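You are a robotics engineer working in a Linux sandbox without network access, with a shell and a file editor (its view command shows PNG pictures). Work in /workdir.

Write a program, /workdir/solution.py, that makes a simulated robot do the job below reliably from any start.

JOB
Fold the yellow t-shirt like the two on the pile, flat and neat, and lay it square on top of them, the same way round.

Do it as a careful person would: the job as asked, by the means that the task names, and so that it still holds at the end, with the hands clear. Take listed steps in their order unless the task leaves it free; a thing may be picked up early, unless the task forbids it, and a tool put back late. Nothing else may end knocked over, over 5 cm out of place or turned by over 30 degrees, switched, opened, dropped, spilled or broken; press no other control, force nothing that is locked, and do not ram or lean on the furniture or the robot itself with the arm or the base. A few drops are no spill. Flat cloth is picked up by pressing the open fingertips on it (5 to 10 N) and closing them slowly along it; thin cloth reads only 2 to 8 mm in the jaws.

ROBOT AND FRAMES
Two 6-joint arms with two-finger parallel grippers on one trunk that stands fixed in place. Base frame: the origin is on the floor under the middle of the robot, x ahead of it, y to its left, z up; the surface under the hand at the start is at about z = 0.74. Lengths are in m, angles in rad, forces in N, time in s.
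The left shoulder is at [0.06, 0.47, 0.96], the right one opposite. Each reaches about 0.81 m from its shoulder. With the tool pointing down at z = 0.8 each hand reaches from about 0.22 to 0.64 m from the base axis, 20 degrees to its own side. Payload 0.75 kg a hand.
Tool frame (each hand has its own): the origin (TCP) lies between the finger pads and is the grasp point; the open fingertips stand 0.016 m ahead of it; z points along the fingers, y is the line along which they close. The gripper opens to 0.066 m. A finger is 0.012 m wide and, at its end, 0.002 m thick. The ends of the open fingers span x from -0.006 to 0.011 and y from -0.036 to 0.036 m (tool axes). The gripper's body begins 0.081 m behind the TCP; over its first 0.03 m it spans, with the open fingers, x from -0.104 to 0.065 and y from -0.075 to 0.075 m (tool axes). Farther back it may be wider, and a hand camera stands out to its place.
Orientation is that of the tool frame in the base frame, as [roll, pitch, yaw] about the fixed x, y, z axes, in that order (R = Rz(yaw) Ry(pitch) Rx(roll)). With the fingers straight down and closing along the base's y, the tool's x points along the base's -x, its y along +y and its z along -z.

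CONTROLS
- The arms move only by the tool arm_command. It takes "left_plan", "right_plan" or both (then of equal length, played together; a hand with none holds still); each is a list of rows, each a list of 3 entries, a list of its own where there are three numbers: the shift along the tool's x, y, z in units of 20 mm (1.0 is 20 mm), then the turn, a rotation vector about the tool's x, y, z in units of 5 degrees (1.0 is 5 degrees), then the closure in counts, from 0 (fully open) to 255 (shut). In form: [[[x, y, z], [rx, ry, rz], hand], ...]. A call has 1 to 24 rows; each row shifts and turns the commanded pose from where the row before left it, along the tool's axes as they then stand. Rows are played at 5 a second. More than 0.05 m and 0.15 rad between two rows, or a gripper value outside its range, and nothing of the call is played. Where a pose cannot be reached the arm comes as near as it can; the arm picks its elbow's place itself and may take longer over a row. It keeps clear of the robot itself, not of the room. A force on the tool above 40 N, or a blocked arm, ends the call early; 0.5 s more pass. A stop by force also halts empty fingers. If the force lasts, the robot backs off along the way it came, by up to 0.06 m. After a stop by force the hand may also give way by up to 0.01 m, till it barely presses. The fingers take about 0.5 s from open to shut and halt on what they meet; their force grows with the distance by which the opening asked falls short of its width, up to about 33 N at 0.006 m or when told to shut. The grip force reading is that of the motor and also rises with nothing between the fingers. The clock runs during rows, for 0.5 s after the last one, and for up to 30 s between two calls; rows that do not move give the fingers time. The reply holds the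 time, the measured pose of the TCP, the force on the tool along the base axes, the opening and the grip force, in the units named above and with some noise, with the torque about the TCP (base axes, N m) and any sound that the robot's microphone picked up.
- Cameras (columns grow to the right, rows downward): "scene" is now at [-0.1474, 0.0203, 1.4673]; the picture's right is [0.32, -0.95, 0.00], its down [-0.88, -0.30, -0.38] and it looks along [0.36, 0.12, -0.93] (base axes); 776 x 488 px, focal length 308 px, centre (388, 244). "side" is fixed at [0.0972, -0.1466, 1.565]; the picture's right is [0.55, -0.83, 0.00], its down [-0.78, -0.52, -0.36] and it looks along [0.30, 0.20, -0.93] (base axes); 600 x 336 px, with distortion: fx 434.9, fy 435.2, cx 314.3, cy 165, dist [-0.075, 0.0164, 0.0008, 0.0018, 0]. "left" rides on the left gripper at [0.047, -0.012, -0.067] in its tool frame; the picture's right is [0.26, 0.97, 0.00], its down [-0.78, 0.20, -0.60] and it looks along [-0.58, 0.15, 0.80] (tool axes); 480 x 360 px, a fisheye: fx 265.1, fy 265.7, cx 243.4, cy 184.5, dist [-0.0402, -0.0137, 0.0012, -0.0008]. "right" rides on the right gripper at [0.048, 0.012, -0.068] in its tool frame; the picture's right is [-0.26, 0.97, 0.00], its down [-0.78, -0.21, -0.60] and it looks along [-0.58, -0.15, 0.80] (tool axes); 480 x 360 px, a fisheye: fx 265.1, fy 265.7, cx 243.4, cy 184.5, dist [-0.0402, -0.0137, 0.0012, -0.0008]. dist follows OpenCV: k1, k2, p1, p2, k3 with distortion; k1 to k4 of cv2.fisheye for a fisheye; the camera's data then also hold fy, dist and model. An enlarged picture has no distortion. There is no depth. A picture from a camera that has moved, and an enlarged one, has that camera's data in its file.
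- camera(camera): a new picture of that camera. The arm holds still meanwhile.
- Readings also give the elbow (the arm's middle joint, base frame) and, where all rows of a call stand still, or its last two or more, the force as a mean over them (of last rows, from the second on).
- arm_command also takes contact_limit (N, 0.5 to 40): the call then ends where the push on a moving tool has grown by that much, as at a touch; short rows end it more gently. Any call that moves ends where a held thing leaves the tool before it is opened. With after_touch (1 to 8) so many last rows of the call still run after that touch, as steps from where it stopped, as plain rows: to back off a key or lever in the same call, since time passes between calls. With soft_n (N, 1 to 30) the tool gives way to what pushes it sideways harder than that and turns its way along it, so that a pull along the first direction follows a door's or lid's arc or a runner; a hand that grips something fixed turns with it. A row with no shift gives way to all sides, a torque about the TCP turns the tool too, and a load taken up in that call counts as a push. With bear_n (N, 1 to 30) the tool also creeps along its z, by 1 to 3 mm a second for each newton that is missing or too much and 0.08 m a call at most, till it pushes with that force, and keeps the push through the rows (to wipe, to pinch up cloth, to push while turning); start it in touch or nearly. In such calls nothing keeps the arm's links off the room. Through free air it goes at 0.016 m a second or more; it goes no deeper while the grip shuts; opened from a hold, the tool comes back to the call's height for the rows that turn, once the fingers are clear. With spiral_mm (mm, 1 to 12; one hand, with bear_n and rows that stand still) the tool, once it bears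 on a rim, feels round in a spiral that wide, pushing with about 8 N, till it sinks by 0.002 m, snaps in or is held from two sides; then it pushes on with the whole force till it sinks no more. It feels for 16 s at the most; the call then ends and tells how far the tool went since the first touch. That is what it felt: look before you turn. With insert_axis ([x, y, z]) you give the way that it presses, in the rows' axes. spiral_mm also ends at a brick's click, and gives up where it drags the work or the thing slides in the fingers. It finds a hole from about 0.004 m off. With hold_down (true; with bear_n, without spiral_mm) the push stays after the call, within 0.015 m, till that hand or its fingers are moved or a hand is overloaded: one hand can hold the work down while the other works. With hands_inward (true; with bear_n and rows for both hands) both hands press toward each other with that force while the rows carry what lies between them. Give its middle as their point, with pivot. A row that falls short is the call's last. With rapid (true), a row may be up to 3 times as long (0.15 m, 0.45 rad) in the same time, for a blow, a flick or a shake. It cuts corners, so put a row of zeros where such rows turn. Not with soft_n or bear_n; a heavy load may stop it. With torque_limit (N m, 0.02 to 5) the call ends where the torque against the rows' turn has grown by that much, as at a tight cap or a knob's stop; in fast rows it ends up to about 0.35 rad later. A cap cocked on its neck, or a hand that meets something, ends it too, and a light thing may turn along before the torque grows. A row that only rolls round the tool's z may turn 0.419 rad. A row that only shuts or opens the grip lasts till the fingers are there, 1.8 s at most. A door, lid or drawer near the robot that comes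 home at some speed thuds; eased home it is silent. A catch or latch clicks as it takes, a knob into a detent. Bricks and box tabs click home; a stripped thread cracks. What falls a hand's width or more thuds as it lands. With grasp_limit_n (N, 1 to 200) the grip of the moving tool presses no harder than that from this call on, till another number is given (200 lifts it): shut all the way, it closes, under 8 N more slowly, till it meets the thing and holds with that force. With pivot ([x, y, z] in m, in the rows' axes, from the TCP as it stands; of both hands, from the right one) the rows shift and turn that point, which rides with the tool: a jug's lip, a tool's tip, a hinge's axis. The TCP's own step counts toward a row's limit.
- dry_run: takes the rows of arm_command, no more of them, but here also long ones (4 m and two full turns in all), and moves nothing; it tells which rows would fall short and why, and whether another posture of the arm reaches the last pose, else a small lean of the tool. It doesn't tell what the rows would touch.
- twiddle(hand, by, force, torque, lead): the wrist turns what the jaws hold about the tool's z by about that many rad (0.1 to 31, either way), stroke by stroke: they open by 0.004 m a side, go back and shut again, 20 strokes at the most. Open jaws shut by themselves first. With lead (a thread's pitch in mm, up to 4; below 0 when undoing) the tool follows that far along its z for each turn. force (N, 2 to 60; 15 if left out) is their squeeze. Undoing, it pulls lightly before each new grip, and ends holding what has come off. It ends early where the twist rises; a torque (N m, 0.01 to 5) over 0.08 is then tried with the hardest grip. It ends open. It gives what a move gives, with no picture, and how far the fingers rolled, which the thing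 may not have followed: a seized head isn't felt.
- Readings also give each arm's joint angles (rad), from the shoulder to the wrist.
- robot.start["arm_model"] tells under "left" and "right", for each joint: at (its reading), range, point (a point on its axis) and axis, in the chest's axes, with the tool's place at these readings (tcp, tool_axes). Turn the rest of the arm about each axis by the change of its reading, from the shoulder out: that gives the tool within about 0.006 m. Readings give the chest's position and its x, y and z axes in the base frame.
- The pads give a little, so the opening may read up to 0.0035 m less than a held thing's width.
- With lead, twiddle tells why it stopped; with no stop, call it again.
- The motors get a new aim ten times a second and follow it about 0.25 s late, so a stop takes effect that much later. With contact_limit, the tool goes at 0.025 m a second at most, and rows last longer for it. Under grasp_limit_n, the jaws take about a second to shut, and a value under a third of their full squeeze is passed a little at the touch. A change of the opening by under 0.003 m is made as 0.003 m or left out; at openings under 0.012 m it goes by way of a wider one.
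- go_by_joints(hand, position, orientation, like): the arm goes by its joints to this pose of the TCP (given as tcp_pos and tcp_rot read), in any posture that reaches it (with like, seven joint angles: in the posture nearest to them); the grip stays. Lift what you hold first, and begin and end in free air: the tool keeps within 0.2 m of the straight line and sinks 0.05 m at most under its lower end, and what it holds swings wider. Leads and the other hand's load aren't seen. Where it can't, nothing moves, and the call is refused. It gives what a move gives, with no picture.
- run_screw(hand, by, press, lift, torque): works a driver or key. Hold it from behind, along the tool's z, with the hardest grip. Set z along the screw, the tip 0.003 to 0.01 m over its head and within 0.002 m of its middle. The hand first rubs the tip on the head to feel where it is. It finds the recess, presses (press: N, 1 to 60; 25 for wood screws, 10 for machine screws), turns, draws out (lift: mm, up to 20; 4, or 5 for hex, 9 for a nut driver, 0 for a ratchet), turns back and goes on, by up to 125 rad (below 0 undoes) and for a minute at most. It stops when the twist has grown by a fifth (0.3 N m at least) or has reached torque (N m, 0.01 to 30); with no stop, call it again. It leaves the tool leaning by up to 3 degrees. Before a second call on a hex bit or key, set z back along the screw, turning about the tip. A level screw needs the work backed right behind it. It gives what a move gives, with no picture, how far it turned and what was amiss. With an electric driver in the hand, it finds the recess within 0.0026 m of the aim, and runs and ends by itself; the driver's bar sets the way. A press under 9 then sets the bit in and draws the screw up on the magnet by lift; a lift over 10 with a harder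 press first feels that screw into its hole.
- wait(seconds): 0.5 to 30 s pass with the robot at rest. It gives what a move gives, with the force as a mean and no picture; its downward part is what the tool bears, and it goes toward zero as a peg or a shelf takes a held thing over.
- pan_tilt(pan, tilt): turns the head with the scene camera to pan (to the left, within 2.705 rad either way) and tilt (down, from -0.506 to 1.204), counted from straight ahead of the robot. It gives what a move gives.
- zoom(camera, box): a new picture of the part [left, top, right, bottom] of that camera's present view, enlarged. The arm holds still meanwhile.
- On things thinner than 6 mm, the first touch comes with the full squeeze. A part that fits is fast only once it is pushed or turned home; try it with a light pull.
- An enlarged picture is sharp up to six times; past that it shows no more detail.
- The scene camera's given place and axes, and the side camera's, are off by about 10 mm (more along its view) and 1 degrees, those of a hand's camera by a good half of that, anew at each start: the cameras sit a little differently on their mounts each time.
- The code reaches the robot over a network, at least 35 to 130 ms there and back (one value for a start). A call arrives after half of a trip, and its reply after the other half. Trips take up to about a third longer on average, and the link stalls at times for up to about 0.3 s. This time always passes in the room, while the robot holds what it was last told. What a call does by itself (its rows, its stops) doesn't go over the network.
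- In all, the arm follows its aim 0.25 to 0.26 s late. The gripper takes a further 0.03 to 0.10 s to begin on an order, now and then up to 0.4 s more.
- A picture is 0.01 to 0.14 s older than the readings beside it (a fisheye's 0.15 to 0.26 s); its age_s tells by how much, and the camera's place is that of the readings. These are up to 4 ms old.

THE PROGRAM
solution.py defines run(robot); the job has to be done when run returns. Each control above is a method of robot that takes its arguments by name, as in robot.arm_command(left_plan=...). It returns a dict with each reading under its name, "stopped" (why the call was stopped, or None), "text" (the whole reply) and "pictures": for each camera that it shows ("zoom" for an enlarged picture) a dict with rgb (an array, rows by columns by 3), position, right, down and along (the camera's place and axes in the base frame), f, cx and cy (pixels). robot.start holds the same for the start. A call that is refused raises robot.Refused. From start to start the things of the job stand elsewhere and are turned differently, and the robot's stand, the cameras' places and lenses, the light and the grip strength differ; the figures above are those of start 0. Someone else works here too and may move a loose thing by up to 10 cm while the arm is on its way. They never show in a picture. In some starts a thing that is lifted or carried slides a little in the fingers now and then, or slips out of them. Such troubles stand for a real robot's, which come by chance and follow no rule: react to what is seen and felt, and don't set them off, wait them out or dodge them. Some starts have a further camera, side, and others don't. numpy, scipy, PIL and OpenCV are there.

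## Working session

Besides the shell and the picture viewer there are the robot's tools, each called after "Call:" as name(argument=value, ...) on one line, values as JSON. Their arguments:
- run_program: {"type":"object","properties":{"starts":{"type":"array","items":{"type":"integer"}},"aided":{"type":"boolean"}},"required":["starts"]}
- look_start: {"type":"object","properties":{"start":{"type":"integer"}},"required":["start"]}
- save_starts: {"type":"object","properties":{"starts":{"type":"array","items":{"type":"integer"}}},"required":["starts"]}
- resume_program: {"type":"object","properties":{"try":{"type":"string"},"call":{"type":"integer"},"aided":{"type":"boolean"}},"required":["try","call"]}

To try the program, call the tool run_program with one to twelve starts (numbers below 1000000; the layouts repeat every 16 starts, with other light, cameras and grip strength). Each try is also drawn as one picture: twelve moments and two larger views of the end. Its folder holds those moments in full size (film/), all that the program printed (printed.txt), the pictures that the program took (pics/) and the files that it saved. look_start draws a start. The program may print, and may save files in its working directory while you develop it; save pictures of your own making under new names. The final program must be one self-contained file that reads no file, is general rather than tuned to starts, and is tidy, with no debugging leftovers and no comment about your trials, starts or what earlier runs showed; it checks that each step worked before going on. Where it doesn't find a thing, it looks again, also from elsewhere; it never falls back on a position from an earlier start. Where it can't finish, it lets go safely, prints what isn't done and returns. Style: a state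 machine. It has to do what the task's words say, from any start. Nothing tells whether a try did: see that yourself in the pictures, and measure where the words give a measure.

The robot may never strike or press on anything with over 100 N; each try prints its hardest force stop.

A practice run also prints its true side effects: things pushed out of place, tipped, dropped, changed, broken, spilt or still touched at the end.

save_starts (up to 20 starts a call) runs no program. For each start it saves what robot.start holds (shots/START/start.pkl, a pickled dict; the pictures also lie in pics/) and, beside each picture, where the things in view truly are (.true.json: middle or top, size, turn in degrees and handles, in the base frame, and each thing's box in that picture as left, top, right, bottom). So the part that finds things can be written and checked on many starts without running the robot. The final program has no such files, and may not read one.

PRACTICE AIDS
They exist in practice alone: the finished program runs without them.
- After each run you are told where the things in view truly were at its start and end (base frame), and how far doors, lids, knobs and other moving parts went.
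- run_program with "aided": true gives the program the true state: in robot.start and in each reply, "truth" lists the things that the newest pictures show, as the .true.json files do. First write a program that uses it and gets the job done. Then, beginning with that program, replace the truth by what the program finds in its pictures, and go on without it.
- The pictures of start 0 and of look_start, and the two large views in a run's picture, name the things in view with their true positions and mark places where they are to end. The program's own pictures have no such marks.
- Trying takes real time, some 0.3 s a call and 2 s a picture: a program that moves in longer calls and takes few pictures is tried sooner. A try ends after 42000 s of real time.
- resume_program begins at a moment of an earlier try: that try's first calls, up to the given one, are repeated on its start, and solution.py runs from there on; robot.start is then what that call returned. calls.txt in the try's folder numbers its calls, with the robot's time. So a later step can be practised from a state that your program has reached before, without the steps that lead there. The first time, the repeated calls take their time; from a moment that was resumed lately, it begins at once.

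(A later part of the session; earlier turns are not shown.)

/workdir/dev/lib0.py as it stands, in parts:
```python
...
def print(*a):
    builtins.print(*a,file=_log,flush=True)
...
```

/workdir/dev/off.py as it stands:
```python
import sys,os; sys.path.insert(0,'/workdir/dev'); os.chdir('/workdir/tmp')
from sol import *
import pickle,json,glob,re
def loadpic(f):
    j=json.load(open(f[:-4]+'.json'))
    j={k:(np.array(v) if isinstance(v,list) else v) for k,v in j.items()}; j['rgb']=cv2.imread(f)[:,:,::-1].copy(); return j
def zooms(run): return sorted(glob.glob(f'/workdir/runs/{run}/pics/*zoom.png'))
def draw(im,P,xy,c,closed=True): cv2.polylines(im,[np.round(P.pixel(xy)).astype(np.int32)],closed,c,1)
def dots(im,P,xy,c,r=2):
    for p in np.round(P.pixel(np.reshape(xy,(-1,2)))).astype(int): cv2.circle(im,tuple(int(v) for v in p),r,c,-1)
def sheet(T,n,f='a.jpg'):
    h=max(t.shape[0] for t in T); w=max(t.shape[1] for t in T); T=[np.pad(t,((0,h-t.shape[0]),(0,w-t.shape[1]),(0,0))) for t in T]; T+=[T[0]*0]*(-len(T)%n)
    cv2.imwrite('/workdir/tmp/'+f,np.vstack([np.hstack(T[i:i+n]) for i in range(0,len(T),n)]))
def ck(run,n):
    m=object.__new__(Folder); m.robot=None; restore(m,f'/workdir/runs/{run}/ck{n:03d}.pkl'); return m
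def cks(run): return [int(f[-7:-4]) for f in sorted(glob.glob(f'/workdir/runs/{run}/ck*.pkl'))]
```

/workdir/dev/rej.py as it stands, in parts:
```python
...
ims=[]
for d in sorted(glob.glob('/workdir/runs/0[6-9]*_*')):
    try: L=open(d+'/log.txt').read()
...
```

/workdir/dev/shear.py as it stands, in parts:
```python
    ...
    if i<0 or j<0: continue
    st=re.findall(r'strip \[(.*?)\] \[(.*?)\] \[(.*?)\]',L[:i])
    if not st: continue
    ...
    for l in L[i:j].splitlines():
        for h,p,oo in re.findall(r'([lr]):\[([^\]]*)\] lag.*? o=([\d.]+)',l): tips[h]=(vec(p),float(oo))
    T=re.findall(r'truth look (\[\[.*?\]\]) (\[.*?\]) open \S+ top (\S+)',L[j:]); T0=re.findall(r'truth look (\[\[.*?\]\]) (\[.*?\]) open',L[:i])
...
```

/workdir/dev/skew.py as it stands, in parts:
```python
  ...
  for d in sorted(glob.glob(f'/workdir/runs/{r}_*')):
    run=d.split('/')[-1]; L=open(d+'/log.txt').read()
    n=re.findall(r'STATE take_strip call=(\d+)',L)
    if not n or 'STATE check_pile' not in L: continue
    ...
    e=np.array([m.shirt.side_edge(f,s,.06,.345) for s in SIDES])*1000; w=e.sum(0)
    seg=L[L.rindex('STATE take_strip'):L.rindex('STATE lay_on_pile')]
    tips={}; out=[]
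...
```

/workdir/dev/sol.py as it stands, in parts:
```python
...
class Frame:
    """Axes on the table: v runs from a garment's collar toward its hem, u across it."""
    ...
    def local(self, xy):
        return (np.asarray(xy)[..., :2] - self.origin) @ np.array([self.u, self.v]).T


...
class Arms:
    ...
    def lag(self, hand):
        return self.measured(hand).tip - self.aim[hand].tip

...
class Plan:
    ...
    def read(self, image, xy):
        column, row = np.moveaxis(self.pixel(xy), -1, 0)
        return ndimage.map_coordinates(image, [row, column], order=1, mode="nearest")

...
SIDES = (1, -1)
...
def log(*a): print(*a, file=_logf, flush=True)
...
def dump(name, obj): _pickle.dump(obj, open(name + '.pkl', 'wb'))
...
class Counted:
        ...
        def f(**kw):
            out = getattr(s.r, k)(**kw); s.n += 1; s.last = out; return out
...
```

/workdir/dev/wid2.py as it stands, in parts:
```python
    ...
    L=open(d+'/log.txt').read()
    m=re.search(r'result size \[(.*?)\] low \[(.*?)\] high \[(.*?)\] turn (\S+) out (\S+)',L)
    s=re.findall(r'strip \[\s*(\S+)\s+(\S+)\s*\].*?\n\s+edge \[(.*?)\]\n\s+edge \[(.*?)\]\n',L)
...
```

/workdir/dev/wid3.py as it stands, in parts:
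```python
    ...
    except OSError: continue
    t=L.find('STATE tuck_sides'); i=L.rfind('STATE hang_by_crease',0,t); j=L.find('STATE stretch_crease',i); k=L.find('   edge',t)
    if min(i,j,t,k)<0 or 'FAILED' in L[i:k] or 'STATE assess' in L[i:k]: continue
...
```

View /workdir/tmp/a.jpg

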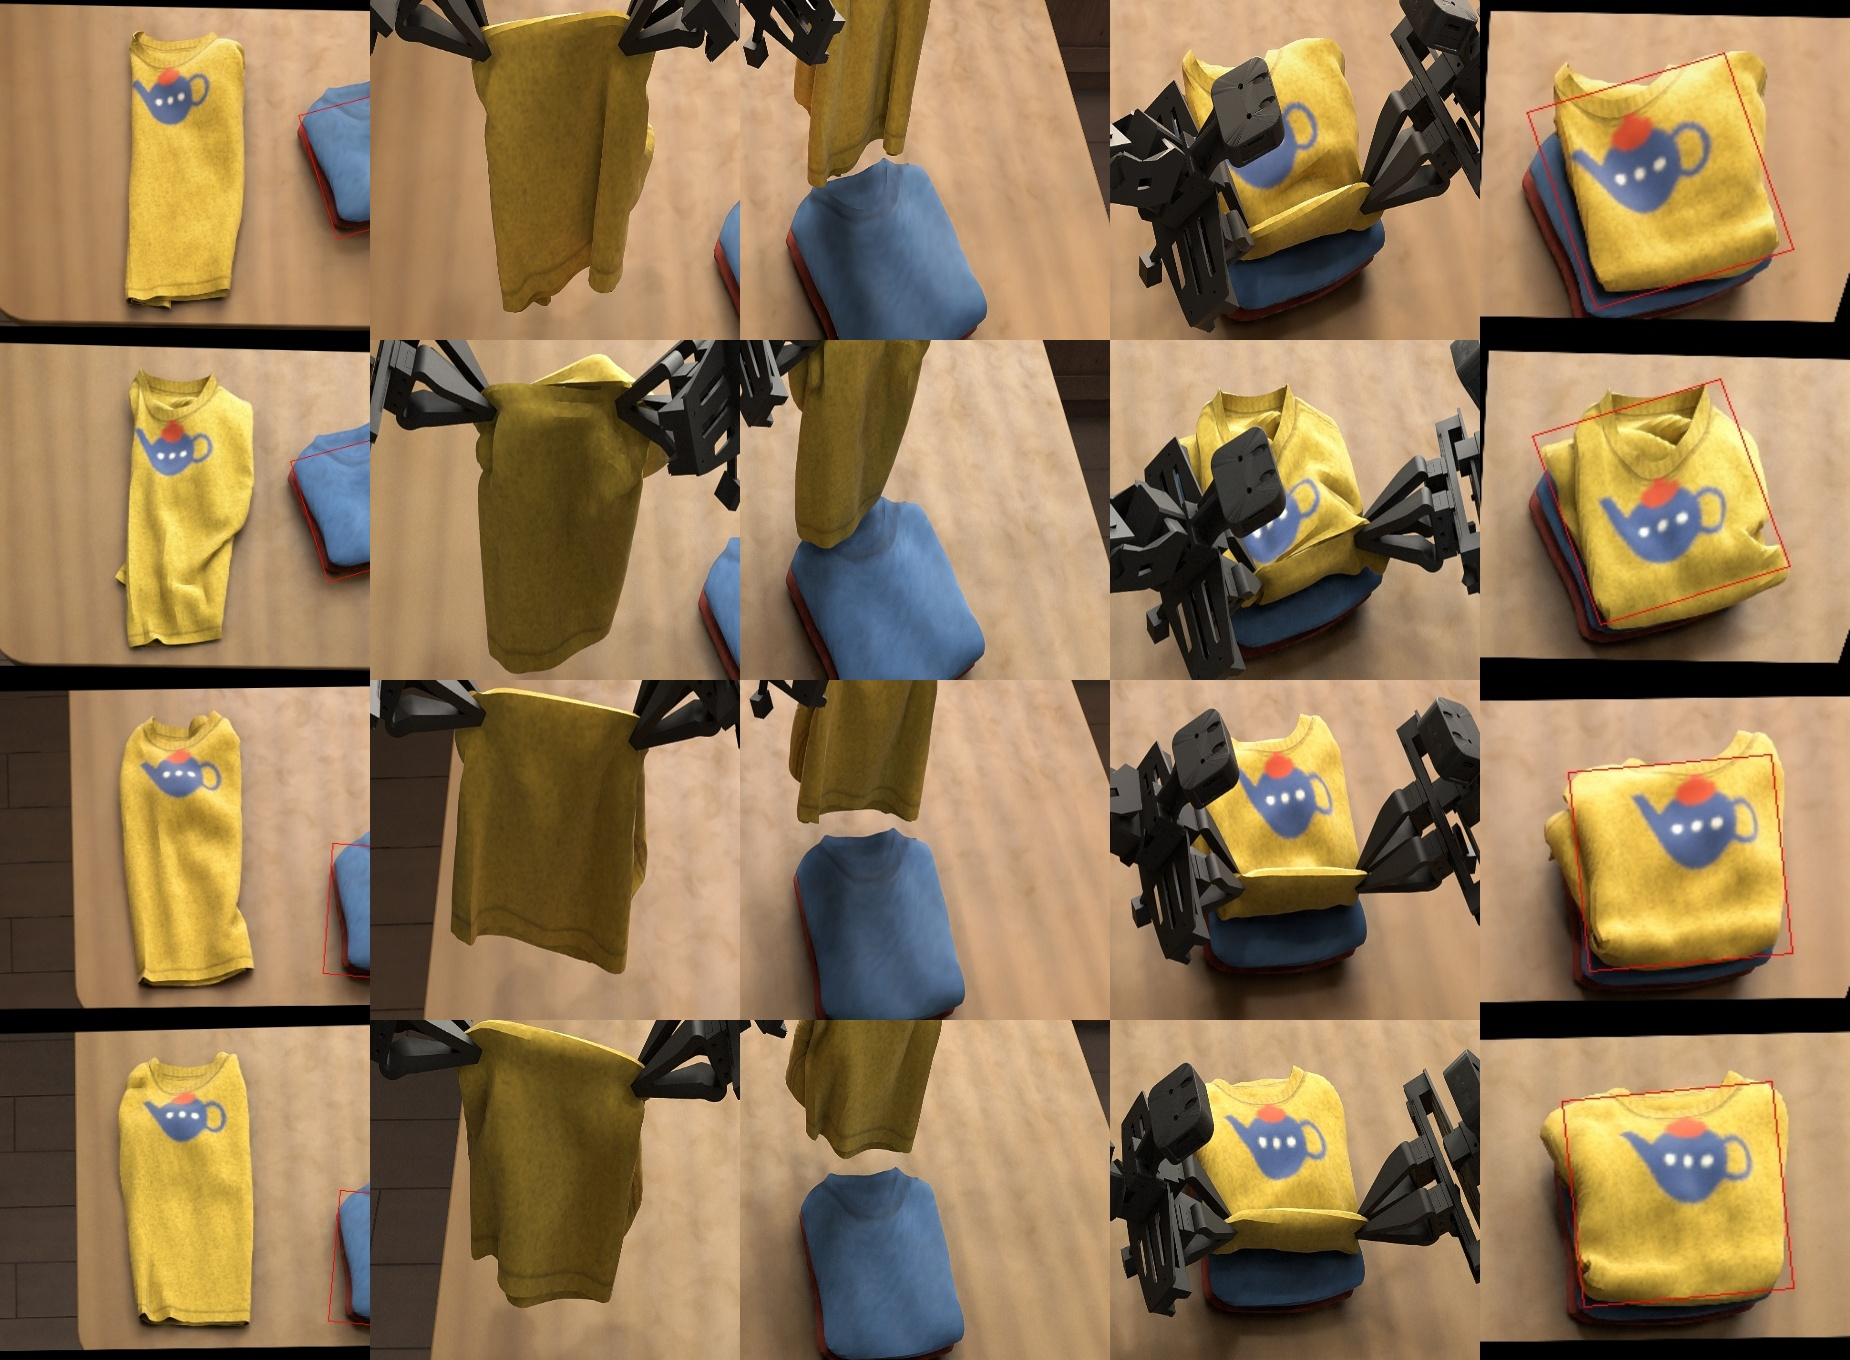

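View /workdir/runs/095_start122/mont0.jpg

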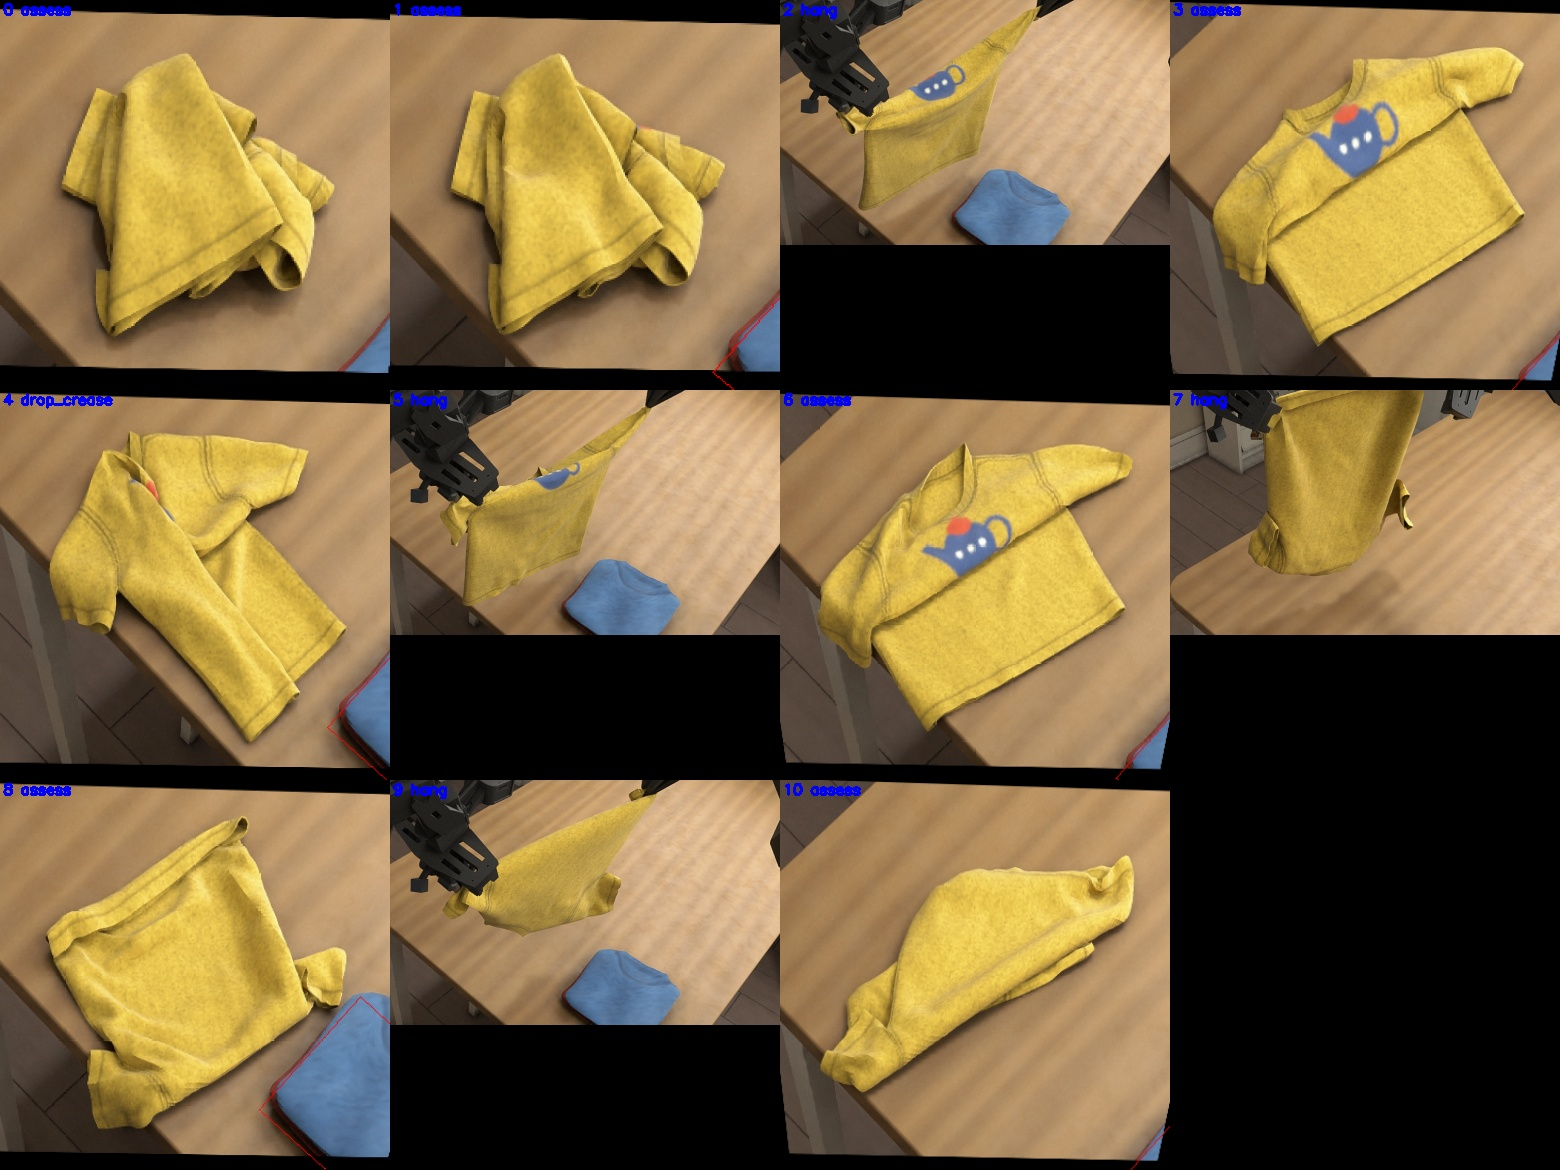

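```bash
cd /workdir/dev; cat skew.py | head -30; cat > shear2.py <<'EOF'
import re,glob,numpy as np,pickle
from sol import *
np.set_printoptions(precision=0,suppress=True,linewidth=220)
vec=lambda s:np.array(s.split(),float)
R=[]
for d in sorted(glob.glob('/workdir/runs/0[6-9]*_*')):
    if int(d[14:17])<64 or int(d[14:17])==76: continue
    try: L=open(d+'/log.txt').read()
    except OSError: continue
    i=L.rfind('STATE take_strip'); j=L.find('STATE lay_on_pile',i)
    if i<0 or j<0: continue
    a=L.rfind('STATE hang_by_crease',0,i); b=L.find('STATE stretch_crease',a)
    o=[(float(x)+10*float(y),int(s)) for s,x,y in re.findall(r'option (-?1) \w+ ([\d.]+) ([\d.]+)',L[a:b])]
    st=re.findall(r'strip \[(.*?)\] \[(.*?)\] \[(.*?)\]',L[:i]); pr=re.findall(r'strip collar \S+ \[(.*?)\] print \[(.*?)\]',L[:i])
    m=re.search(r'packet edges L \[(.*?)\] R \[(.*?)\].*print \[(.*?)\]',L[j:]); r=re.search(r'result size \[(.*?)\] low \[(.*?)\] high \[(.*?)\] turn (\S+)',L[j:])
    if not(o and st and m and r): continue
    side=min(o)[1]; size,org,v=map(vec,st[-1]); f=Frame(org,v); tips={}
    for l in L[i:j].splitlines():
        for h,p,oo in re.findall(r'([lr]):\[([^\]]*)\] lag.*? o=([\d.]+)',l): tips[h]=vec(p)
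    ed=[np.array(re.findall(r'-?\d+',l),float) for l in re.findall(r'   edge \[.*',L[:i])[-2:]]
    p0=1000*vec(pr[-1][1])[0] if pr else np.nan
    R.append([int(d[14:17]),int(d.split('start')[1]),side,L[:i].count('STATE tuck_sides'),1000*size[0],1000*(f.local(tips['r'])[1]-f.local(tips['l'])[1]),p0,vec(m.group(3))[0],1000*vec(r.group(1))[0],1000*vec(r.group(2))[0],1000*vec(r.group(3))[0],float(r.group(4)),*vec(m.group(1)),*vec(m.group(2))])
R=np.array(R); pickle.dump(R,open('/workdir/tmp/shear.pkl','wb'))
for side in SIDES:
  for t in (1,2):
    S=R[(R[:,2]==side)&(np.minimum(R[:,3],2)==t)]
    print('side',side,'tucks',t,'n',len(S),'w dv p0 p1 dw low high turn',np.nanmean(S[:,4:12],0),'sd',np.nanstd(S[:,4:12],0))
    print('    L',S[:,12:20].mean(0),S[:,12:20].std(0),'\n    R',S[:,20:].mean(0),S[:,20:].std(0))
S=R[(R[:,2]==1)&(R[:,3]==1)]; S=S[~np.isnan(S[:,6])]
for n,y in (('print shift',S[:,7]-S[:,6]),('dw',S[:,8]),('L collar',S[:,12:15].mean(1)),('R collar',S[:,20:23].mean(1))): print(n,len(S),'dv',np.corrcoef(y,S[:,5])[0,1].round(2),'w',np.corrcoef(y,S[:,4])[0,1].round(2))
EOF
python3 shear2.py
```

```text
from off import *
for r in sys.argv[1:]:
  for d in sorted(glob.glob(f'/workdir/runs/{r}_*')):
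    run=d.split('/')[-1]; L=open(d+'/log.txt').read()
    n=re.findall(r'STATE take_strip call=(\d+)',L)
    if not n or 'STATE check_pile' not in L: continue
    m=ck(run,int(n[-1])); f=m.frame
    e=np.array([m.shirt.side_edge(f,s,.06,.345) for s in SIDES])*1000; w=e.sum(0)
    seg=L[L.rindex('STATE take_strip'):L.rindex('STATE lay_on_pile')]
    tips={}; out=[]
    for l in seg.splitlines():
        if l.startswith('  . '):
            for h,p,o in re.findall(r'([lr]):\[([^\]]*)\].*?o=([\d.]+)',l): tips[h]=(f.local(np.array(p.split(),float))*1000,float(o))
        if l.startswith('   roll'): td={h:tips[h][0] for h in tips}; 
    rolls=re.findall(r'(left|right) (-?[\d.]+) T',seg)
    print(run[:3],run[9:],'w collar/mid/hem',w[[1,13,-1]].round(),'touch dv',round(td['l'][1]-td['r'][1]),'shut dv',round(tips['l'][0][1]-tips['r'][0][1]),'o',tips['l'][1],tips['r'][1],'rolls',[a[0]+b for a,b in rolls])
side 1 tucks 1 n 56 w dv p0 p1 dw low high turn [159.   1.  -3.   0.   6.  -6.   1.  -1.] sd [ 7.  2.  6. 10.  9.  8.  9.  3.]
    L [91. 93. 92. 90. 87. 85. 85. 84.] [8. 9. 9. 8. 7. 6. 6. 6.] 
    R [86. 89. 88. 86. 83. 80. 78. 77.] [10.  9.  9.  9.  8.  7.  6.  7.]
side 1 tucks 2 n 7 w dv p0 p1 dw low high turn [160.   1.  -3.   4.   1.  -1.   0.  -4.] sd [6. 3. 6. 6. 8. 6. 9. 5.]
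    L [83. 87. 89. 87. 85. 84. 84. 85.] [6. 7. 7. 6. 5. 4. 4. 6.] 
    R [89. 88. 86. 83. 81. 78. 76. 74.] [10.  9.  8.  8.  7.  7.  7.  7.]
side -1 tucks 1 n 14 w dv p0 p1 dw low high turn [165.  22. -16.  -2.   7.  -4.   4.  -1.] sd [ 7. 81.  8. 12. 12.  9.  9.  3.]
    L [89. 91. 90. 90. 87. 86. 85. 83.] [12. 13. 11.  9.  9.  9.  9.  9.] 
    R [90. 92. 91. 89. 87. 85. 83. 81.] [11.  9. 10. 10.  9.  7.  6.  6.]
side -1 tucks 2 n 4 w dv p0 p1 dw low high turn [158.   3. -12. -14.  10. -10.   1.   1.] sd [ 7.  3.  8.  6. 13.  3. 13.  1.]
    L [96. 96. 94. 93. 92. 92. 91. 87.] [4. 4. 3. 4. 5. 6. 6. 5.] 
    R [89. 90. 89. 86. 84. 80. 78. 78.] [12. 16. 15. 13. 13. 11.  9.  8.]
print shift 56 dv -0.26 w 0.09
dw 56 dv -0.12 w 0.52
L collar 56 dv -0.11 w 0.34
R collar 56 dv -0.11 w 0.2
```

```bash
cd /workdir; for s in 33 17; do echo == $s; sed -n '/STATE hang_by_crease/,/STATE lay_on_pile/p' runs/095_start$s/log.txt | grep -v "piles\|pile ends\|depth\|roll\|truth" | cut -c1-210 | awk '/STATE check_strip/{n++} n!=2 || !/  \. /' | head -70; grep "packet edges" runs/095_start$s/log.txt; done
```

```text
== 33
STATE hang_by_crease call=33 t=38.8 real=219
   option -1 left 0.93 0.00 [0.65 0.06] [-1.  0.]
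   pinch left meet [0.6   0.135] place [0.601 0.129] cost 0.28 fingers [ 0.389  0.013 -0.921] y [-0.033  0.999  0.   ] right meet [0.339 0.116] place [0.341 0.11 ] cost 0.65 fingers [ 0.518  0.224 -0.825] y [-0
  . t=44.0 real=222 n=17 l:[0.6   0.132 0.789] lag[-1  3  4] F[-13   9   2] o=41.6 r:[0.343 0.106 0.785] lag[ 2 -4  0] F[-3 -9  3] o=42.0
  . t=45.3 real=228 n=3 l:[0.599 0.133 0.749] lag[-2  6  2] F[-14  11   4] o=41.6 r:[0.343 0.107 0.747] lag[ 3 -5  0] F[ -4 -12   6] o=42.0
  . t=46.1 real=234 n=1 l:[0.599 0.132 0.744] lag[-2  5  2] F[-14  11   4] o=41.6 r:[0.345 0.11  0.747] lag[ 4 -2  5] F[-3 -9  7] o=42.0
  . t=46.9 real=242 n=1 l:[0.601 0.131 0.743] lag[0 4 5] F[-14  10   6] o=41.6 r:[0.345 0.112 0.746] lag[5 0 8] F[ -4 -14  11] o=42.0
  . t=49.3 real=271 n=9 l:[0.598 0.135 0.754] lag[ -3   3 -16] F[ 18 -14  -7] o=2.6 r:[0.341 0.111 0.753] lag[  3  -7 -17] F[ 6 18 -8] o=2.4
   RETRY ['right']
  . t=51.7 real=300 n=9 r:[0.342 0.111 0.747] lag[ 2 -1 -9] F[ 5 15  1] o=42.4
  . t=52.5 real=310 n=1 r:[0.342 0.11  0.748] lag[ 2 -3 -8] F[ 5 17  1] o=42.6
  . t=53.7 real=323 n=3 r:[0.344 0.111 0.748] lag[ 1 -2  1] F[-2 -5  4] o=42.6
  . t=54.5 real=334 n=1 r:[0.344 0.112 0.748] lag[ 2 -1  6] F[-3 -5  7] o=42.6
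  . t=55.3 real=344 n=1 r:[0.345 0.113 0.748] lag[ 3  1 10] F[-3 -7  9] o=42.8
  . t=57.7 real=384 n=9 r:[0.343 0.112 0.751] lag[  3  -6 -19] F[ 6 16 -8] o=1.8
   RETRY ['right']
  . t=60.0 real=415 n=9 r:[0.343 0.113 0.748] lag[ 1  0 -8] F[ 5 15 -4] o=41.8
  . t=60.8 real=425 n=1 r:[0.347 0.108 0.754] lag[ 5 -5 -2] F[ -5 -16   3] o=41.8
  . t=62.0 real=437 n=3 r:[0.347 0.11  0.748] lag[ 3 -3  1] F[ -4 -13   6] o=41.8
  . t=62.8 real=447 n=1 r:[0.348 0.113 0.748] lag[4 0 6] F[ -4 -15   8] o=41.8
  . t=63.6 real=458 n=1 r:[0.349 0.114 0.747] lag[5 1 9] F[ -5 -13  12] o=41.6
  . t=66.0 real=486 n=9 r:[0.345 0.113 0.751] lag[  3  -6 -19] F[ 6 19 -9] o=2.2
   RETRY ['right']
  . t=68.4 real=506 n=9 r:[0.349 0.112 0.748] lag[ 5 -1 -8] F[ 7 18 -4] o=42.6
  . t=69.4 real=514 n=2 r:[0.349 0.11  0.749] lag[ 5 -3 -7] F[ 4 15 -2] o=42.6
  . t=70.5 real=522 n=3 r:[0.35  0.112 0.75 ] lag[ 3 -1  3] F[ 0 -2  6] o=42.6
  . t=71.5 real=529 n=1 r:[0.35  0.113 0.749] lag[4 0 7] F[ -5 -12   9] o=42.6
  . t=72.5 real=536 n=1 r:[0.352 0.116 0.749] lag[ 5  2 11] F[ -4 -13  12] o=42.6
  . t=74.9 real=558 n=9 r:[0.347 0.111 0.748] lag[  3  -8 -22] F[ 2  5 -7] o=2.4
STATE stretch_crease call=57 t=74.9 real=558
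  . t=75.9 real=567 n=2 l:[0.595 0.138 0.802] lag[ -5   6 -18] F[ 6 -4 -8] o=2.6 r:[0.345 0.114 0.796] lag[  1  -5 -24] F[ 2  1 -6] o=2.4
  . t=77.0 real=577 n=2 l:[0.573 0.104 0.805] lag[ -4   4 -15] F[ 19 -16  -5] o=2.6 r:[0.307 0.098 0.802] lag[  0  -2 -18] F[ 4 17 -6] o=2.4
  . t=77.7 real=584 n=1 l:[0.585 0.104 0.821] lag[-2  4  1] F[-14  11   1] o=2.6 r:[0.299 0.097 0.804] lag[  1  -3 -16] F[ 5 18 -7] o=2.4
  . t=78.6 real=593 n=1 l:[0.594 0.103 0.822] lag[-1  3  2] F[-17  13   1] o=2.6 r:[0.289 0.094 0.8  ] lag[  0  -6 -20] F[ 2  6 -7] o=2.4
  . t=79.4 real=602 n=1 l:[0.602 0.102 0.822] lag[-2  2  2] F[-18  13   0] o=2.6 r:[0.281 0.092 0.8  ] lag[  2  -8 -20] F[ 1  1 -7] o=2.4
  . t=81.7 real=630 n=7 l:[0.605 0.122 1.049] lag[  1   2 -21] F[ 7 -6 -1] o=2.6 r:[0.284 0.119 1.068] lag[ 5 -1 -2] F[ -3 -20  -8] o=2.4
  . t=82.7 real=643 n=2 l:[0.611 0.121 1.054] lag[ -1   1 -16] F[ 4 -3 -1] o=2.6 r:[0.279 0.122 1.051] lag[  6   2 -19] F[ 6 25  4] o=2.4
  . t=83.8 real=657 n=2 l:[0.615 0.118 1.058] lag[ -3  -2 -12] F[ 14 -11   5] o=2.6 r:[0.275 0.12  1.058] lag[  9   0 -12] F[2 3 0] o=2.4
  . t=85.1 real=673 n=3 l:[0.622 0.115 1.051] lag[ -4  -5 -19] F[ 8 -7 -1] o=2.6 r:[0.272 0.12  1.051] lag[ 13   0 -19] F[ 7 27  7] o=2.4
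   span 0.35009928014267 asked 0.36700000000000005
STATE tuck_sides call=66 t=85.1 real=673
   extra [-0.    -0.007] 0.04640758490293384
  . t=89.9 real=747 n=21 l:[0.622 0.11  0.76 ] lag[-4 -5  0] F[ 5 -6  1] o=2.6 r:[0.273 0.101 0.76 ] lag[15 -8  0] F[ -4 -16   2] o=2.4
  . t=91.8 real=776 n=6 l:[0.638 0.139 0.827] lag[ -1   4 -13] F[ 23 -14  -3] o=21.6 r:[0.244 0.126 0.819] lag[ -1  -3 -21] F[ 0  1 -6] o=22.4
STATE check_strip call=68 t=91.8 real=776
  . t=95.8 real=779 n=17 l:[0.238 0.498 1.006] lag[-2 -2 -4] F[ 2  2 -2] o=31.6 r:[ 0.232 -0.498  1.009] lag[-8  2 -1] F[-3  1 -4] o=32.4
   strip [0.168 0.395] [0.672 0.035] [-0.999  0.044] ends 0.013 0.405
   edge [81. 82. 84. 87. 86. 81. 66. 62. 59. 57.]
   edge [84. 77. 80. 80. 81. 81. 81. 79. 92. 78.]
   strip collar 0.01206582093571487 [-0.025  0.001] print [-0.03   0.123]
   bumps 0.012 off middle 0.024
   taper 0.034
STATE fetch_pile call=72 t=95.8 real=781
  . t=100.1 real=784 n=15 r:[ 0.543 -0.452  0.767] lag[-2  1  7] F[ 2 -1  3] o=60.4
  . t=103.3 real=788 n=13 r:[ 0.497 -0.285  0.747] lag[-1  4  0] F[9 3 1] o=60.4
  . t=105.7 real=790 n=9 r:[ 0.512 -0.337  0.933] lag[ 0  0 -7] F[12  1  0] o=60.4
STATE check_strip call=75 t=105.7 real=790
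   strip [0.169 0.395] [0.671 0.036] [-0.999  0.044] ends 0.012 0.405
   edge [82. 82. 85. 87. 85. 81. 67. 62. 59. 57.]
   edge [83. 77. 80. 79. 81. 81. 81. 79. 92. 78.]
   strip collar 0.011759385707473095 [-0.024  0.001] print [-0.029  0.122]
   bumps 0.012 off middle 0.023
   taper 0.033
STATE take_strip call=79 t=107.9 real=793
   pinch left meet [0.484 0.102] place [0.478 0.102] cost 0.45 fingers [-0.025 -0.564 -0.825] y [ 0.999 -0.044  0.   ] right meet [ 0.478 -0.017] place [ 0.474 -0.013] cost 1.21 fingers [ 0.339  0.452 -0.825] y
   RETRY ['left', 'right']
   RETRY ['left', 'right']
   RETRY ['left', 'right']
STATE lay_on_pile call=103 t=143.2 real=1240
   packet edges L [83. 81. 83. 86. 82. 81. 83. 84.] R [74. 83. 94. 93. 91. 87. 79. 83.] ends [[-80, -106, -92], [105, 112, 106]] print [-9. 23.]
== 17
STATE hang_by_crease call=32 t=37.8 real=216
   option -1 left 0.91 0.00 [0.65 0.06] [-1.  0.]
   pinch left meet [0.595 0.136] place [0.595 0.13 ] cost 0.26 fingers [ 0.389  0.019 -0.921] y [-0.049  0.999  0.   ] right meet [0.329 0.117] place [0.331 0.112] cost 0.65 fingers [ 0.515  0.232 -0.825] y [-0
  . t=43.0 real=220 n=17 l:[0.594 0.13  0.791] lag[-1  0  6] F[-3  2  2] o=42.6 r:[0.333 0.109 0.783] lag[ 2 -3 -2] F[ -5 -15   3] o=41.7
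  . t=44.3 real=226 n=3 l:[0.595 0.129 0.752] lag[-1 -1  5] F[-3  3  4] o=42.6 r:[0.333 0.113 0.749] lag[ 3 -1  2] F[-1 -3  4] o=41.7
  . t=45.0 real=235 n=1 l:[0.594 0.13  0.746] lag[-1 -1  4] F[-12   9   5] o=42.6 r:[0.333 0.114 0.747] lag[3 0 5] F[-3 -8  7] o=41.7
  . t=45.9 real=245 n=1 l:[0.594 0.13  0.744] lag[-1 -1  6] F[-6  6  5] o=42.6 r:[0.333 0.114 0.747] lag[4 1 9] F[ -3 -12  10] o=41.7
  . t=48.4 real=281 n=9 l:[0.591 0.136 0.755] lag[ -4  -1 -15] F[ 19 -14  -7] o=2.5 r:[0.329 0.114 0.752] lag[  2  -6 -18] F[ 3  9 -6] o=3.6
   RETRY ['left']
  . t=50.8 real=307 n=9 l:[0.595 0.134 0.743] lag[ -1   3 -13] F[ 9 -5 -6] o=42.0
  . t=51.6 real=316 n=1 l:[0.595 0.13  0.757] lag[ 0 -1  1] F[-15  11   3] o=42.0
  . t=52.8 real=328 n=3 l:[0.596 0.128 0.754] lag[ 3 -2  7] F[ 2 -1  4] o=42.0
  . t=53.6 real=336 n=1 l:[0.596 0.128 0.749] lag[ 2 -2  7] F[ 1 -2  4] o=42.0
  . t=54.3 real=344 n=1 l:[0.595 0.128 0.745] lag[ 2 -2  7] F[ 2 -1  4] o=42.0
  . t=56.7 real=378 n=9 l:[0.592 0.138 0.757] lag[ -1   2 -13] F[ 17 -13  -6] o=2.0
   RETRY ['left']
  . t=59.1 real=408 n=9 l:[0.592 0.134 0.744] lag[ -1   3 -12] F[ 16 -12  -6] o=42.0
  . t=60.0 real=418 n=1 l:[0.589 0.133 0.744] lag[ -4   2 -12] F[ 17 -13  -7] o=42.0
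  . t=61.2 real=430 n=3 l:[0.589 0.131 0.745] lag[-2  1 -2] F[ 2 -1  0] o=42.0
  . t=62.0 real=437 n=1 l:[0.59  0.13  0.746] lag[-1  0  4] F[-4  4  3] o=42.0
  . t=62.8 real=443 n=1 l:[0.591 0.13  0.743] lag[0 0 5] F[-10   8   6] o=42.0
  . t=65.2 real=467 n=9 l:[0.589 0.136 0.756] lag[ -2   0 -14] F[ 15 -12  -7] o=4.2
STATE stretch_crease call=50 t=65.2 real=467
  . t=66.1 real=478 n=2 l:[0.586 0.138 0.801] lag[ -5   2 -19] F[ 1 -1 -7] o=4.2 r:[0.329 0.113 0.801] lag[  1  -6 -19] F[ 4 10 -6] o=3.6
  . t=67.1 real=488 n=2 l:[0.576 0.101 0.814] lag[-2  1 -6] F[-8  7 -2] o=4.2 r:[0.306 0.096 0.803] lag[ -1  -4 -17] F[ 5 19 -6] o=3.6
  . t=67.9 real=495 n=1 l:[0.585 0.099 0.821] lag[-2 -1  1] F[-16  12   0] o=4.2 r:[0.298 0.096 0.804] lag[  0  -4 -16] F[ 4 19 -7] o=3.6
  . t=68.7 real=503 n=1 l:[0.594 0.099 0.821] lag[-2 -1  1] F[-18  12   1] o=4.2 r:[0.288 0.092 0.799] lag[  0  -8 -21] F[ 1  2 -6] o=3.6
  . t=69.6 real=512 n=1 l:[0.602 0.098 0.821] lag[-3 -2  1] F[-18  13   1] o=4.2 r:[0.282 0.092 0.802] lag[  2  -8 -18] F[ 0  0 -6] o=3.6
  . t=71.7 real=533 n=7 l:[0.604 0.118 1.051] lag[ -1  -2 -19] F[ 1 -2 -5] o=4.2 r:[0.283 0.118 1.055] lag[  3  -2 -15] F[ 3 13  3] o=3.6
  . t=73.0 real=546 n=2 l:[0.608 0.115 1.066] lag[-3 -5 -4] F[ 6 -6  3] o=4.2 r:[0.279 0.119 1.056] lag[  6  -1 -14] F[ 4 11  0] o=3.6
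  . t=74.1 real=555 n=2 l:[0.614 0.112 1.062] lag[-5 -8 -8] F[ 3 -3  2] o=4.2 r:[0.278 0.117 1.053] lag[ 12  -3 -17] F[ 7 27  6] o=3.6
   span 0.33591776872733886 asked 0.35300000000000004
STATE tuck_sides call=58 t=74.1 real=555
   extra [ 0.001 -0.006] 0.05161891025735599
  . t=79.0 real=624 n=21 l:[0.61  0.108 0.748] lag[ -9  -9 -12] F[ 19 -15  -4] o=4.2 r:[0.276 0.102 0.759] lag[11 -7 -1] F[ -4 -18   2] o=3.6
  . t=81.0 real=656 n=7 l:[0.629 0.139 0.82 ] lag[ -4   2 -20] F[ 4 -2 -6] o=22.4 r:[0.249 0.126 0.817] lag[ -2  -4 -23] F[ 0  2 -6] o=21.6
STATE check_strip call=60 t=81.0 real=656
  . t=85.4 real=659 n=19 l:[0.239 0.498 1.007] lag[-1 -2 -3] F[2 1 0] o=32.2 r:[ 0.238 -0.499  1.006] lag[-2  1 -4] F[-3  1 -6] o=32.5
   strip [0.153 0.388] [0.659 0.048] [-1.     0.026] ends 0.011 0.392
   edge [73. 74. 73. 75. 76. 77. 77. 75. 70. 67.]
   edge [76. 75. 74. 74. 73. 74. 75. 74. 74. 75.]
   strip collar 0.009702112598991314 [-0.02   0.001] print [-0.027  0.1  ]
   bumps 0.002 off middle 0.021
   taper 0.011
STATE fetch_pile call=64 t=85.4 real=661
  . t=89.6 real=664 n=15 r:[ 0.546 -0.453  0.765] lag[2 3 5] F[ 0 -1  3] o=59.6
  . t=92.8 real=668 n=13 r:[ 0.495 -0.29   0.747] lag[-2  3  0] F[7 1 0] o=59.6
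  . t=95.4 real=670 n=9 r:[ 0.509 -0.341  0.934] lag[-2  1 -6] F[13  1 -1] o=59.6
STATE check_strip call=67 t=95.4 real=670
   strip [0.153 0.387] [0.66  0.048] [-1.     0.026] ends 0.011 0.393
   edge [73. 74. 73. 75. 76. 77. 77. 75. 70. 67.]
   edge [76. 75. 74. 74. 73. 74. 75. 74. 74. 75.]
   strip collar 0.010403453784301285 [-0.02   0.001] print [-0.027  0.101]
   bumps 0.002 off middle 0.021
   taper 0.011
STATE take_strip call=71 t=97.6 real=674
   pinch left meet [0.471 0.103] place [0.465 0.103] cost 0.44 fingers [-0.015 -0.564 -0.825] y [ 1.    -0.026  0.   ] right meet [ 0.469 -0.001] place [0.463 0.   ] cost 0.43 fingers [ 0.057  0.562 -0.825] y [
STATE lay_on_pile call=76 t=106.0 real=772
   packet edges L [68. 68. 71. 72. 73. 75. 78. 77.] R [114. 107. 101.  96.  86.  80.  79.  77.] ends [[-104, -91, -92], [85, 95, 93]] print [-14. -13.]
```

View /workdir/runs/095_start33/mont0.jpg

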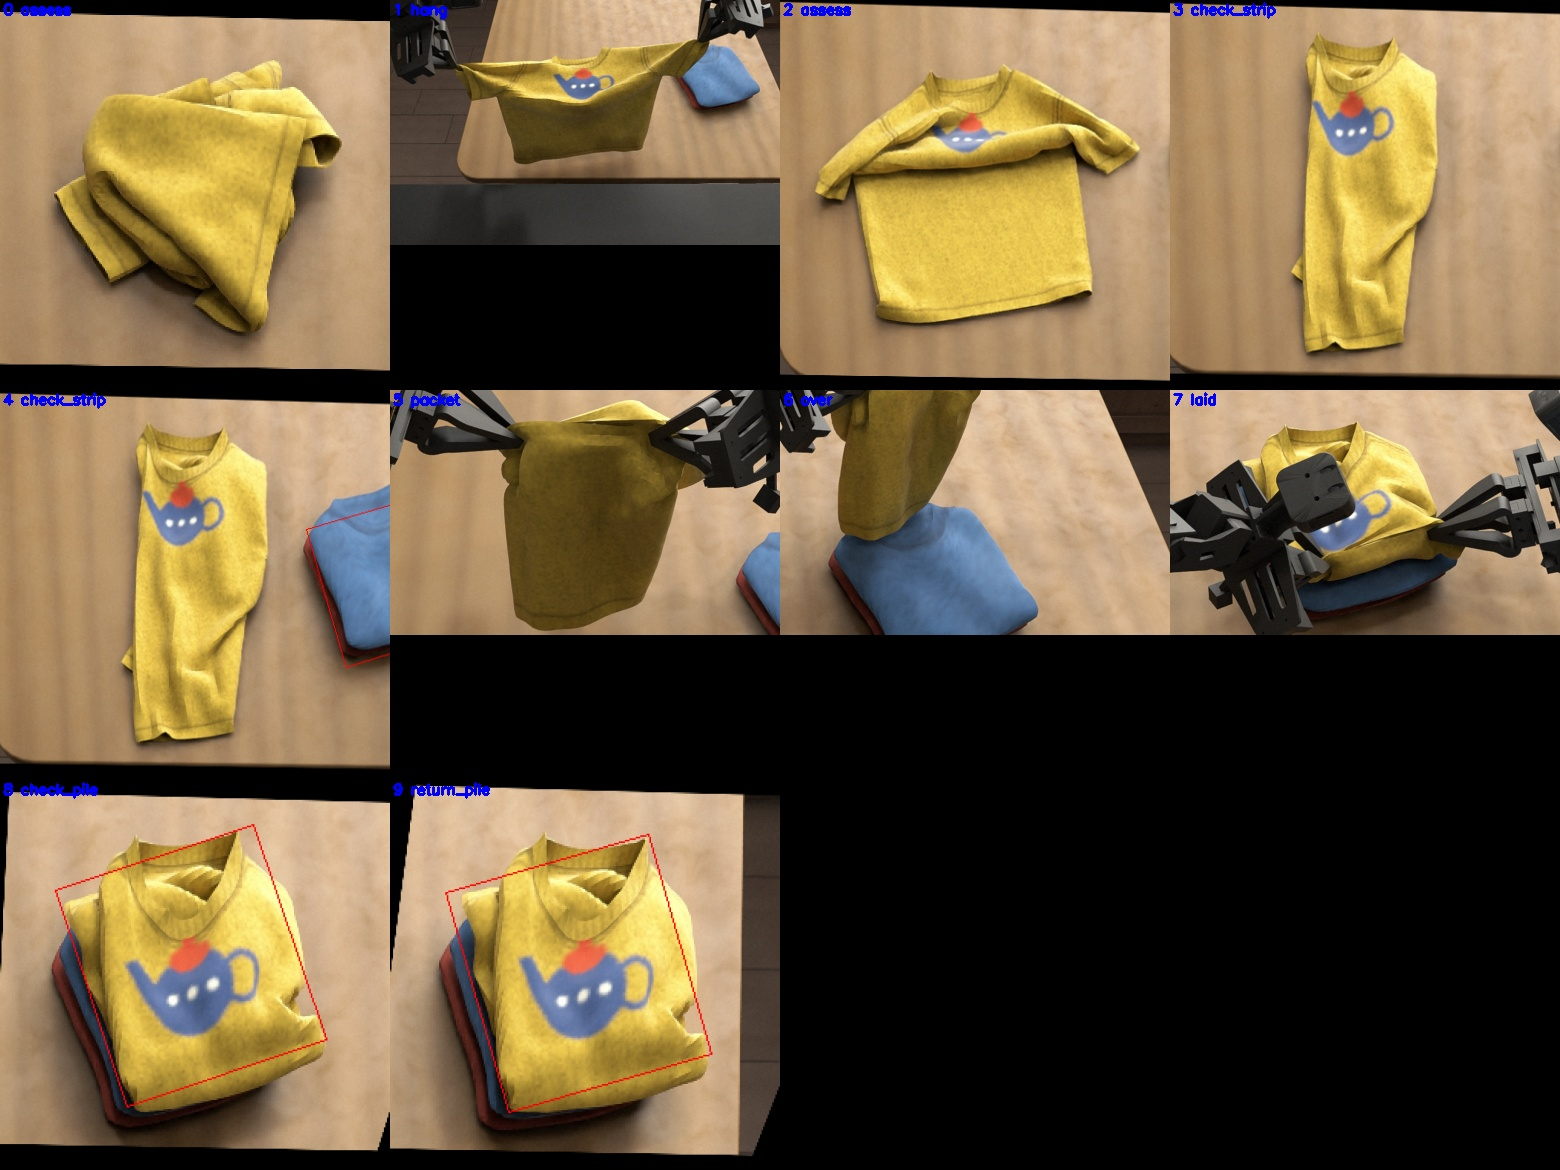

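```bash
cd /workdir/dev; cat > border.py <<'EOF'
import re,glob,numpy as np
from sol import *
vec=lambda s:np.array(s.split(),float)
R=[]
for d in sorted(glob.glob('/workdir/runs/0[6-9]*_*')):
    if int(d[14:17])<64 or int(d[14:17])==76: continue
    try: L=open(d+'/log.txt').read()
    except OSError: continue
    i=L.rfind('STATE take_strip'); j=L.find('STATE lay_on_pile',i)
    if i<0 or j<0: continue
    st=re.findall(r'strip \[(.*?)\] ',L[:i]); pr=re.findall(r'strip collar \S+ \[(.*?)\] print \[(.*?)\]',L[:i]); bm=re.findall(r'bumps (\S+)',L[:i])
    m=re.search(r'packet edges L .*print \[(.*?)\]',L[j:]); r=re.search(r'result size \[(.*?)\] low \[(.*?)\] high \[(.*?)\] turn (\S+) out (\S+)',L[j:])
    if not(st and pr and m and r and bm): continue
    ed=np.array([re.findall(r'-?\d+',l) for l in re.findall(r'   edge \[.*',L[:i])[-2:]],float)
    lo,hi=1000*vec(r.group(2)),1000*vec(r.group(3)); worst=np.abs([lo,hi,hi-lo]).max(); off=abs(vec(m.group(1))[0]-(lo[0]+hi[0])/2)
    R.append([int(d.split('start')[1]),1000*vec(st[-1])[0],abs(1000*vec(pr[-1][1])[0]+6),np.ptp(ed.sum(0)),1000*float(bm[-1]),worst,off,1000*float(r.group(5)),max(worst/25,off/25,float(r.group(5))/.015)*100])
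R=np.array(R)
for c,n,cuts in ((1,'width',(0,150,157,163,167,172,300)),(2,'off middle',(0,5,10,15,18,50)),(3,'taper',(0,10,15,20,27,60)),(4,'bumps',(0,3,5,8,11,40))):
    for a,b in zip(cuts,cuts[1:]):
        S=R[(R[:,c]>=a)&(R[:,c]<b)]
        if len(S): print(n,a,b,'n',len(S),'over',int((S[:,-1]>100).sum()),'near',int((S[:,-1]>85).sum()),'mean',S[:,5:].mean(0).round())
print(R[R[:,-1]>92].round().astype(int))
EOF
python3 border.py
```

```text
width 0 150 n 5 over 0 near 0 mean [17.  6.  6. 73.]
width 150 157 n 22 over 2 near 3 mean [14. 10.  7. 65.]
width 157 163 n 26 over 0 near 0 mean [14.  9.  7. 61.]
width 163 167 n 11 over 0 near 1 mean [15.  7.  8. 67.]
width 167 172 n 12 over 1 near 2 mean [18. 10.  8. 76.]
width 172 300 n 5 over 4 near 4 mean [23. 12.  8. 98.]
off middle 0 5 n 32 over 1 near 1 mean [14.  8.  7. 64.]
off middle 5 10 n 33 over 0 near 1 mean [14.  8.  7. 62.]
off middle 10 15 n 5 over 1 near 1 mean [16. 14.  8. 74.]
off middle 15 18 n 5 over 2 near 2 mean [22.  9. 10. 90.]
off middle 18 50 n 6 over 3 near 5 mean [ 20.  19.  10. 102.]
taper 0 10 n 28 over 0 near 2 mean [15.  8.  7. 64.]
taper 10 15 n 31 over 3 near 4 mean [15. 10.  7. 67.]
taper 15 20 n 12 over 0 near 0 mean [14.  6.  7. 63.]
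taper 20 27 n 8 over 3 near 3 mean [21.  9.  8. 84.]
taper 27 60 n 2 over 1 near 1 mean [ 26.  12.   8. 102.]
bumps 0 3 n 36 over 3 near 5 mean [14.  9.  7. 66.]
bumps 3 5 n 30 over 3 near 4 mean [16.  8.  7. 70.]
bumps 5 8 n 10 over 1 near 1 mean [15.  8.  7. 67.]
bumps 8 11 n 3 over 0 near 0 mean [17.  6.  8. 71.]
bumps 11 40 n 2 over 0 near 0 mean [20. 16.  9. 81.]
[[180 170  20   9   2  21  24   7  96]
 [182 173  17  20   2  26   4   8 104]
 [185 172  18  14   4  20  29   9 116]
 [198 154   7  11   3  24   4   6  96]
 [199 174  10  25   2  28  11   9 112]
 [279 179  15  29   4  30  13   8 120]
 [293 170  20  21   6  30  21   9 120]
 [306 156   0  12   3  32  17   8 128]
 [ 17 153  21  10   2  15  28  14 112]]
```

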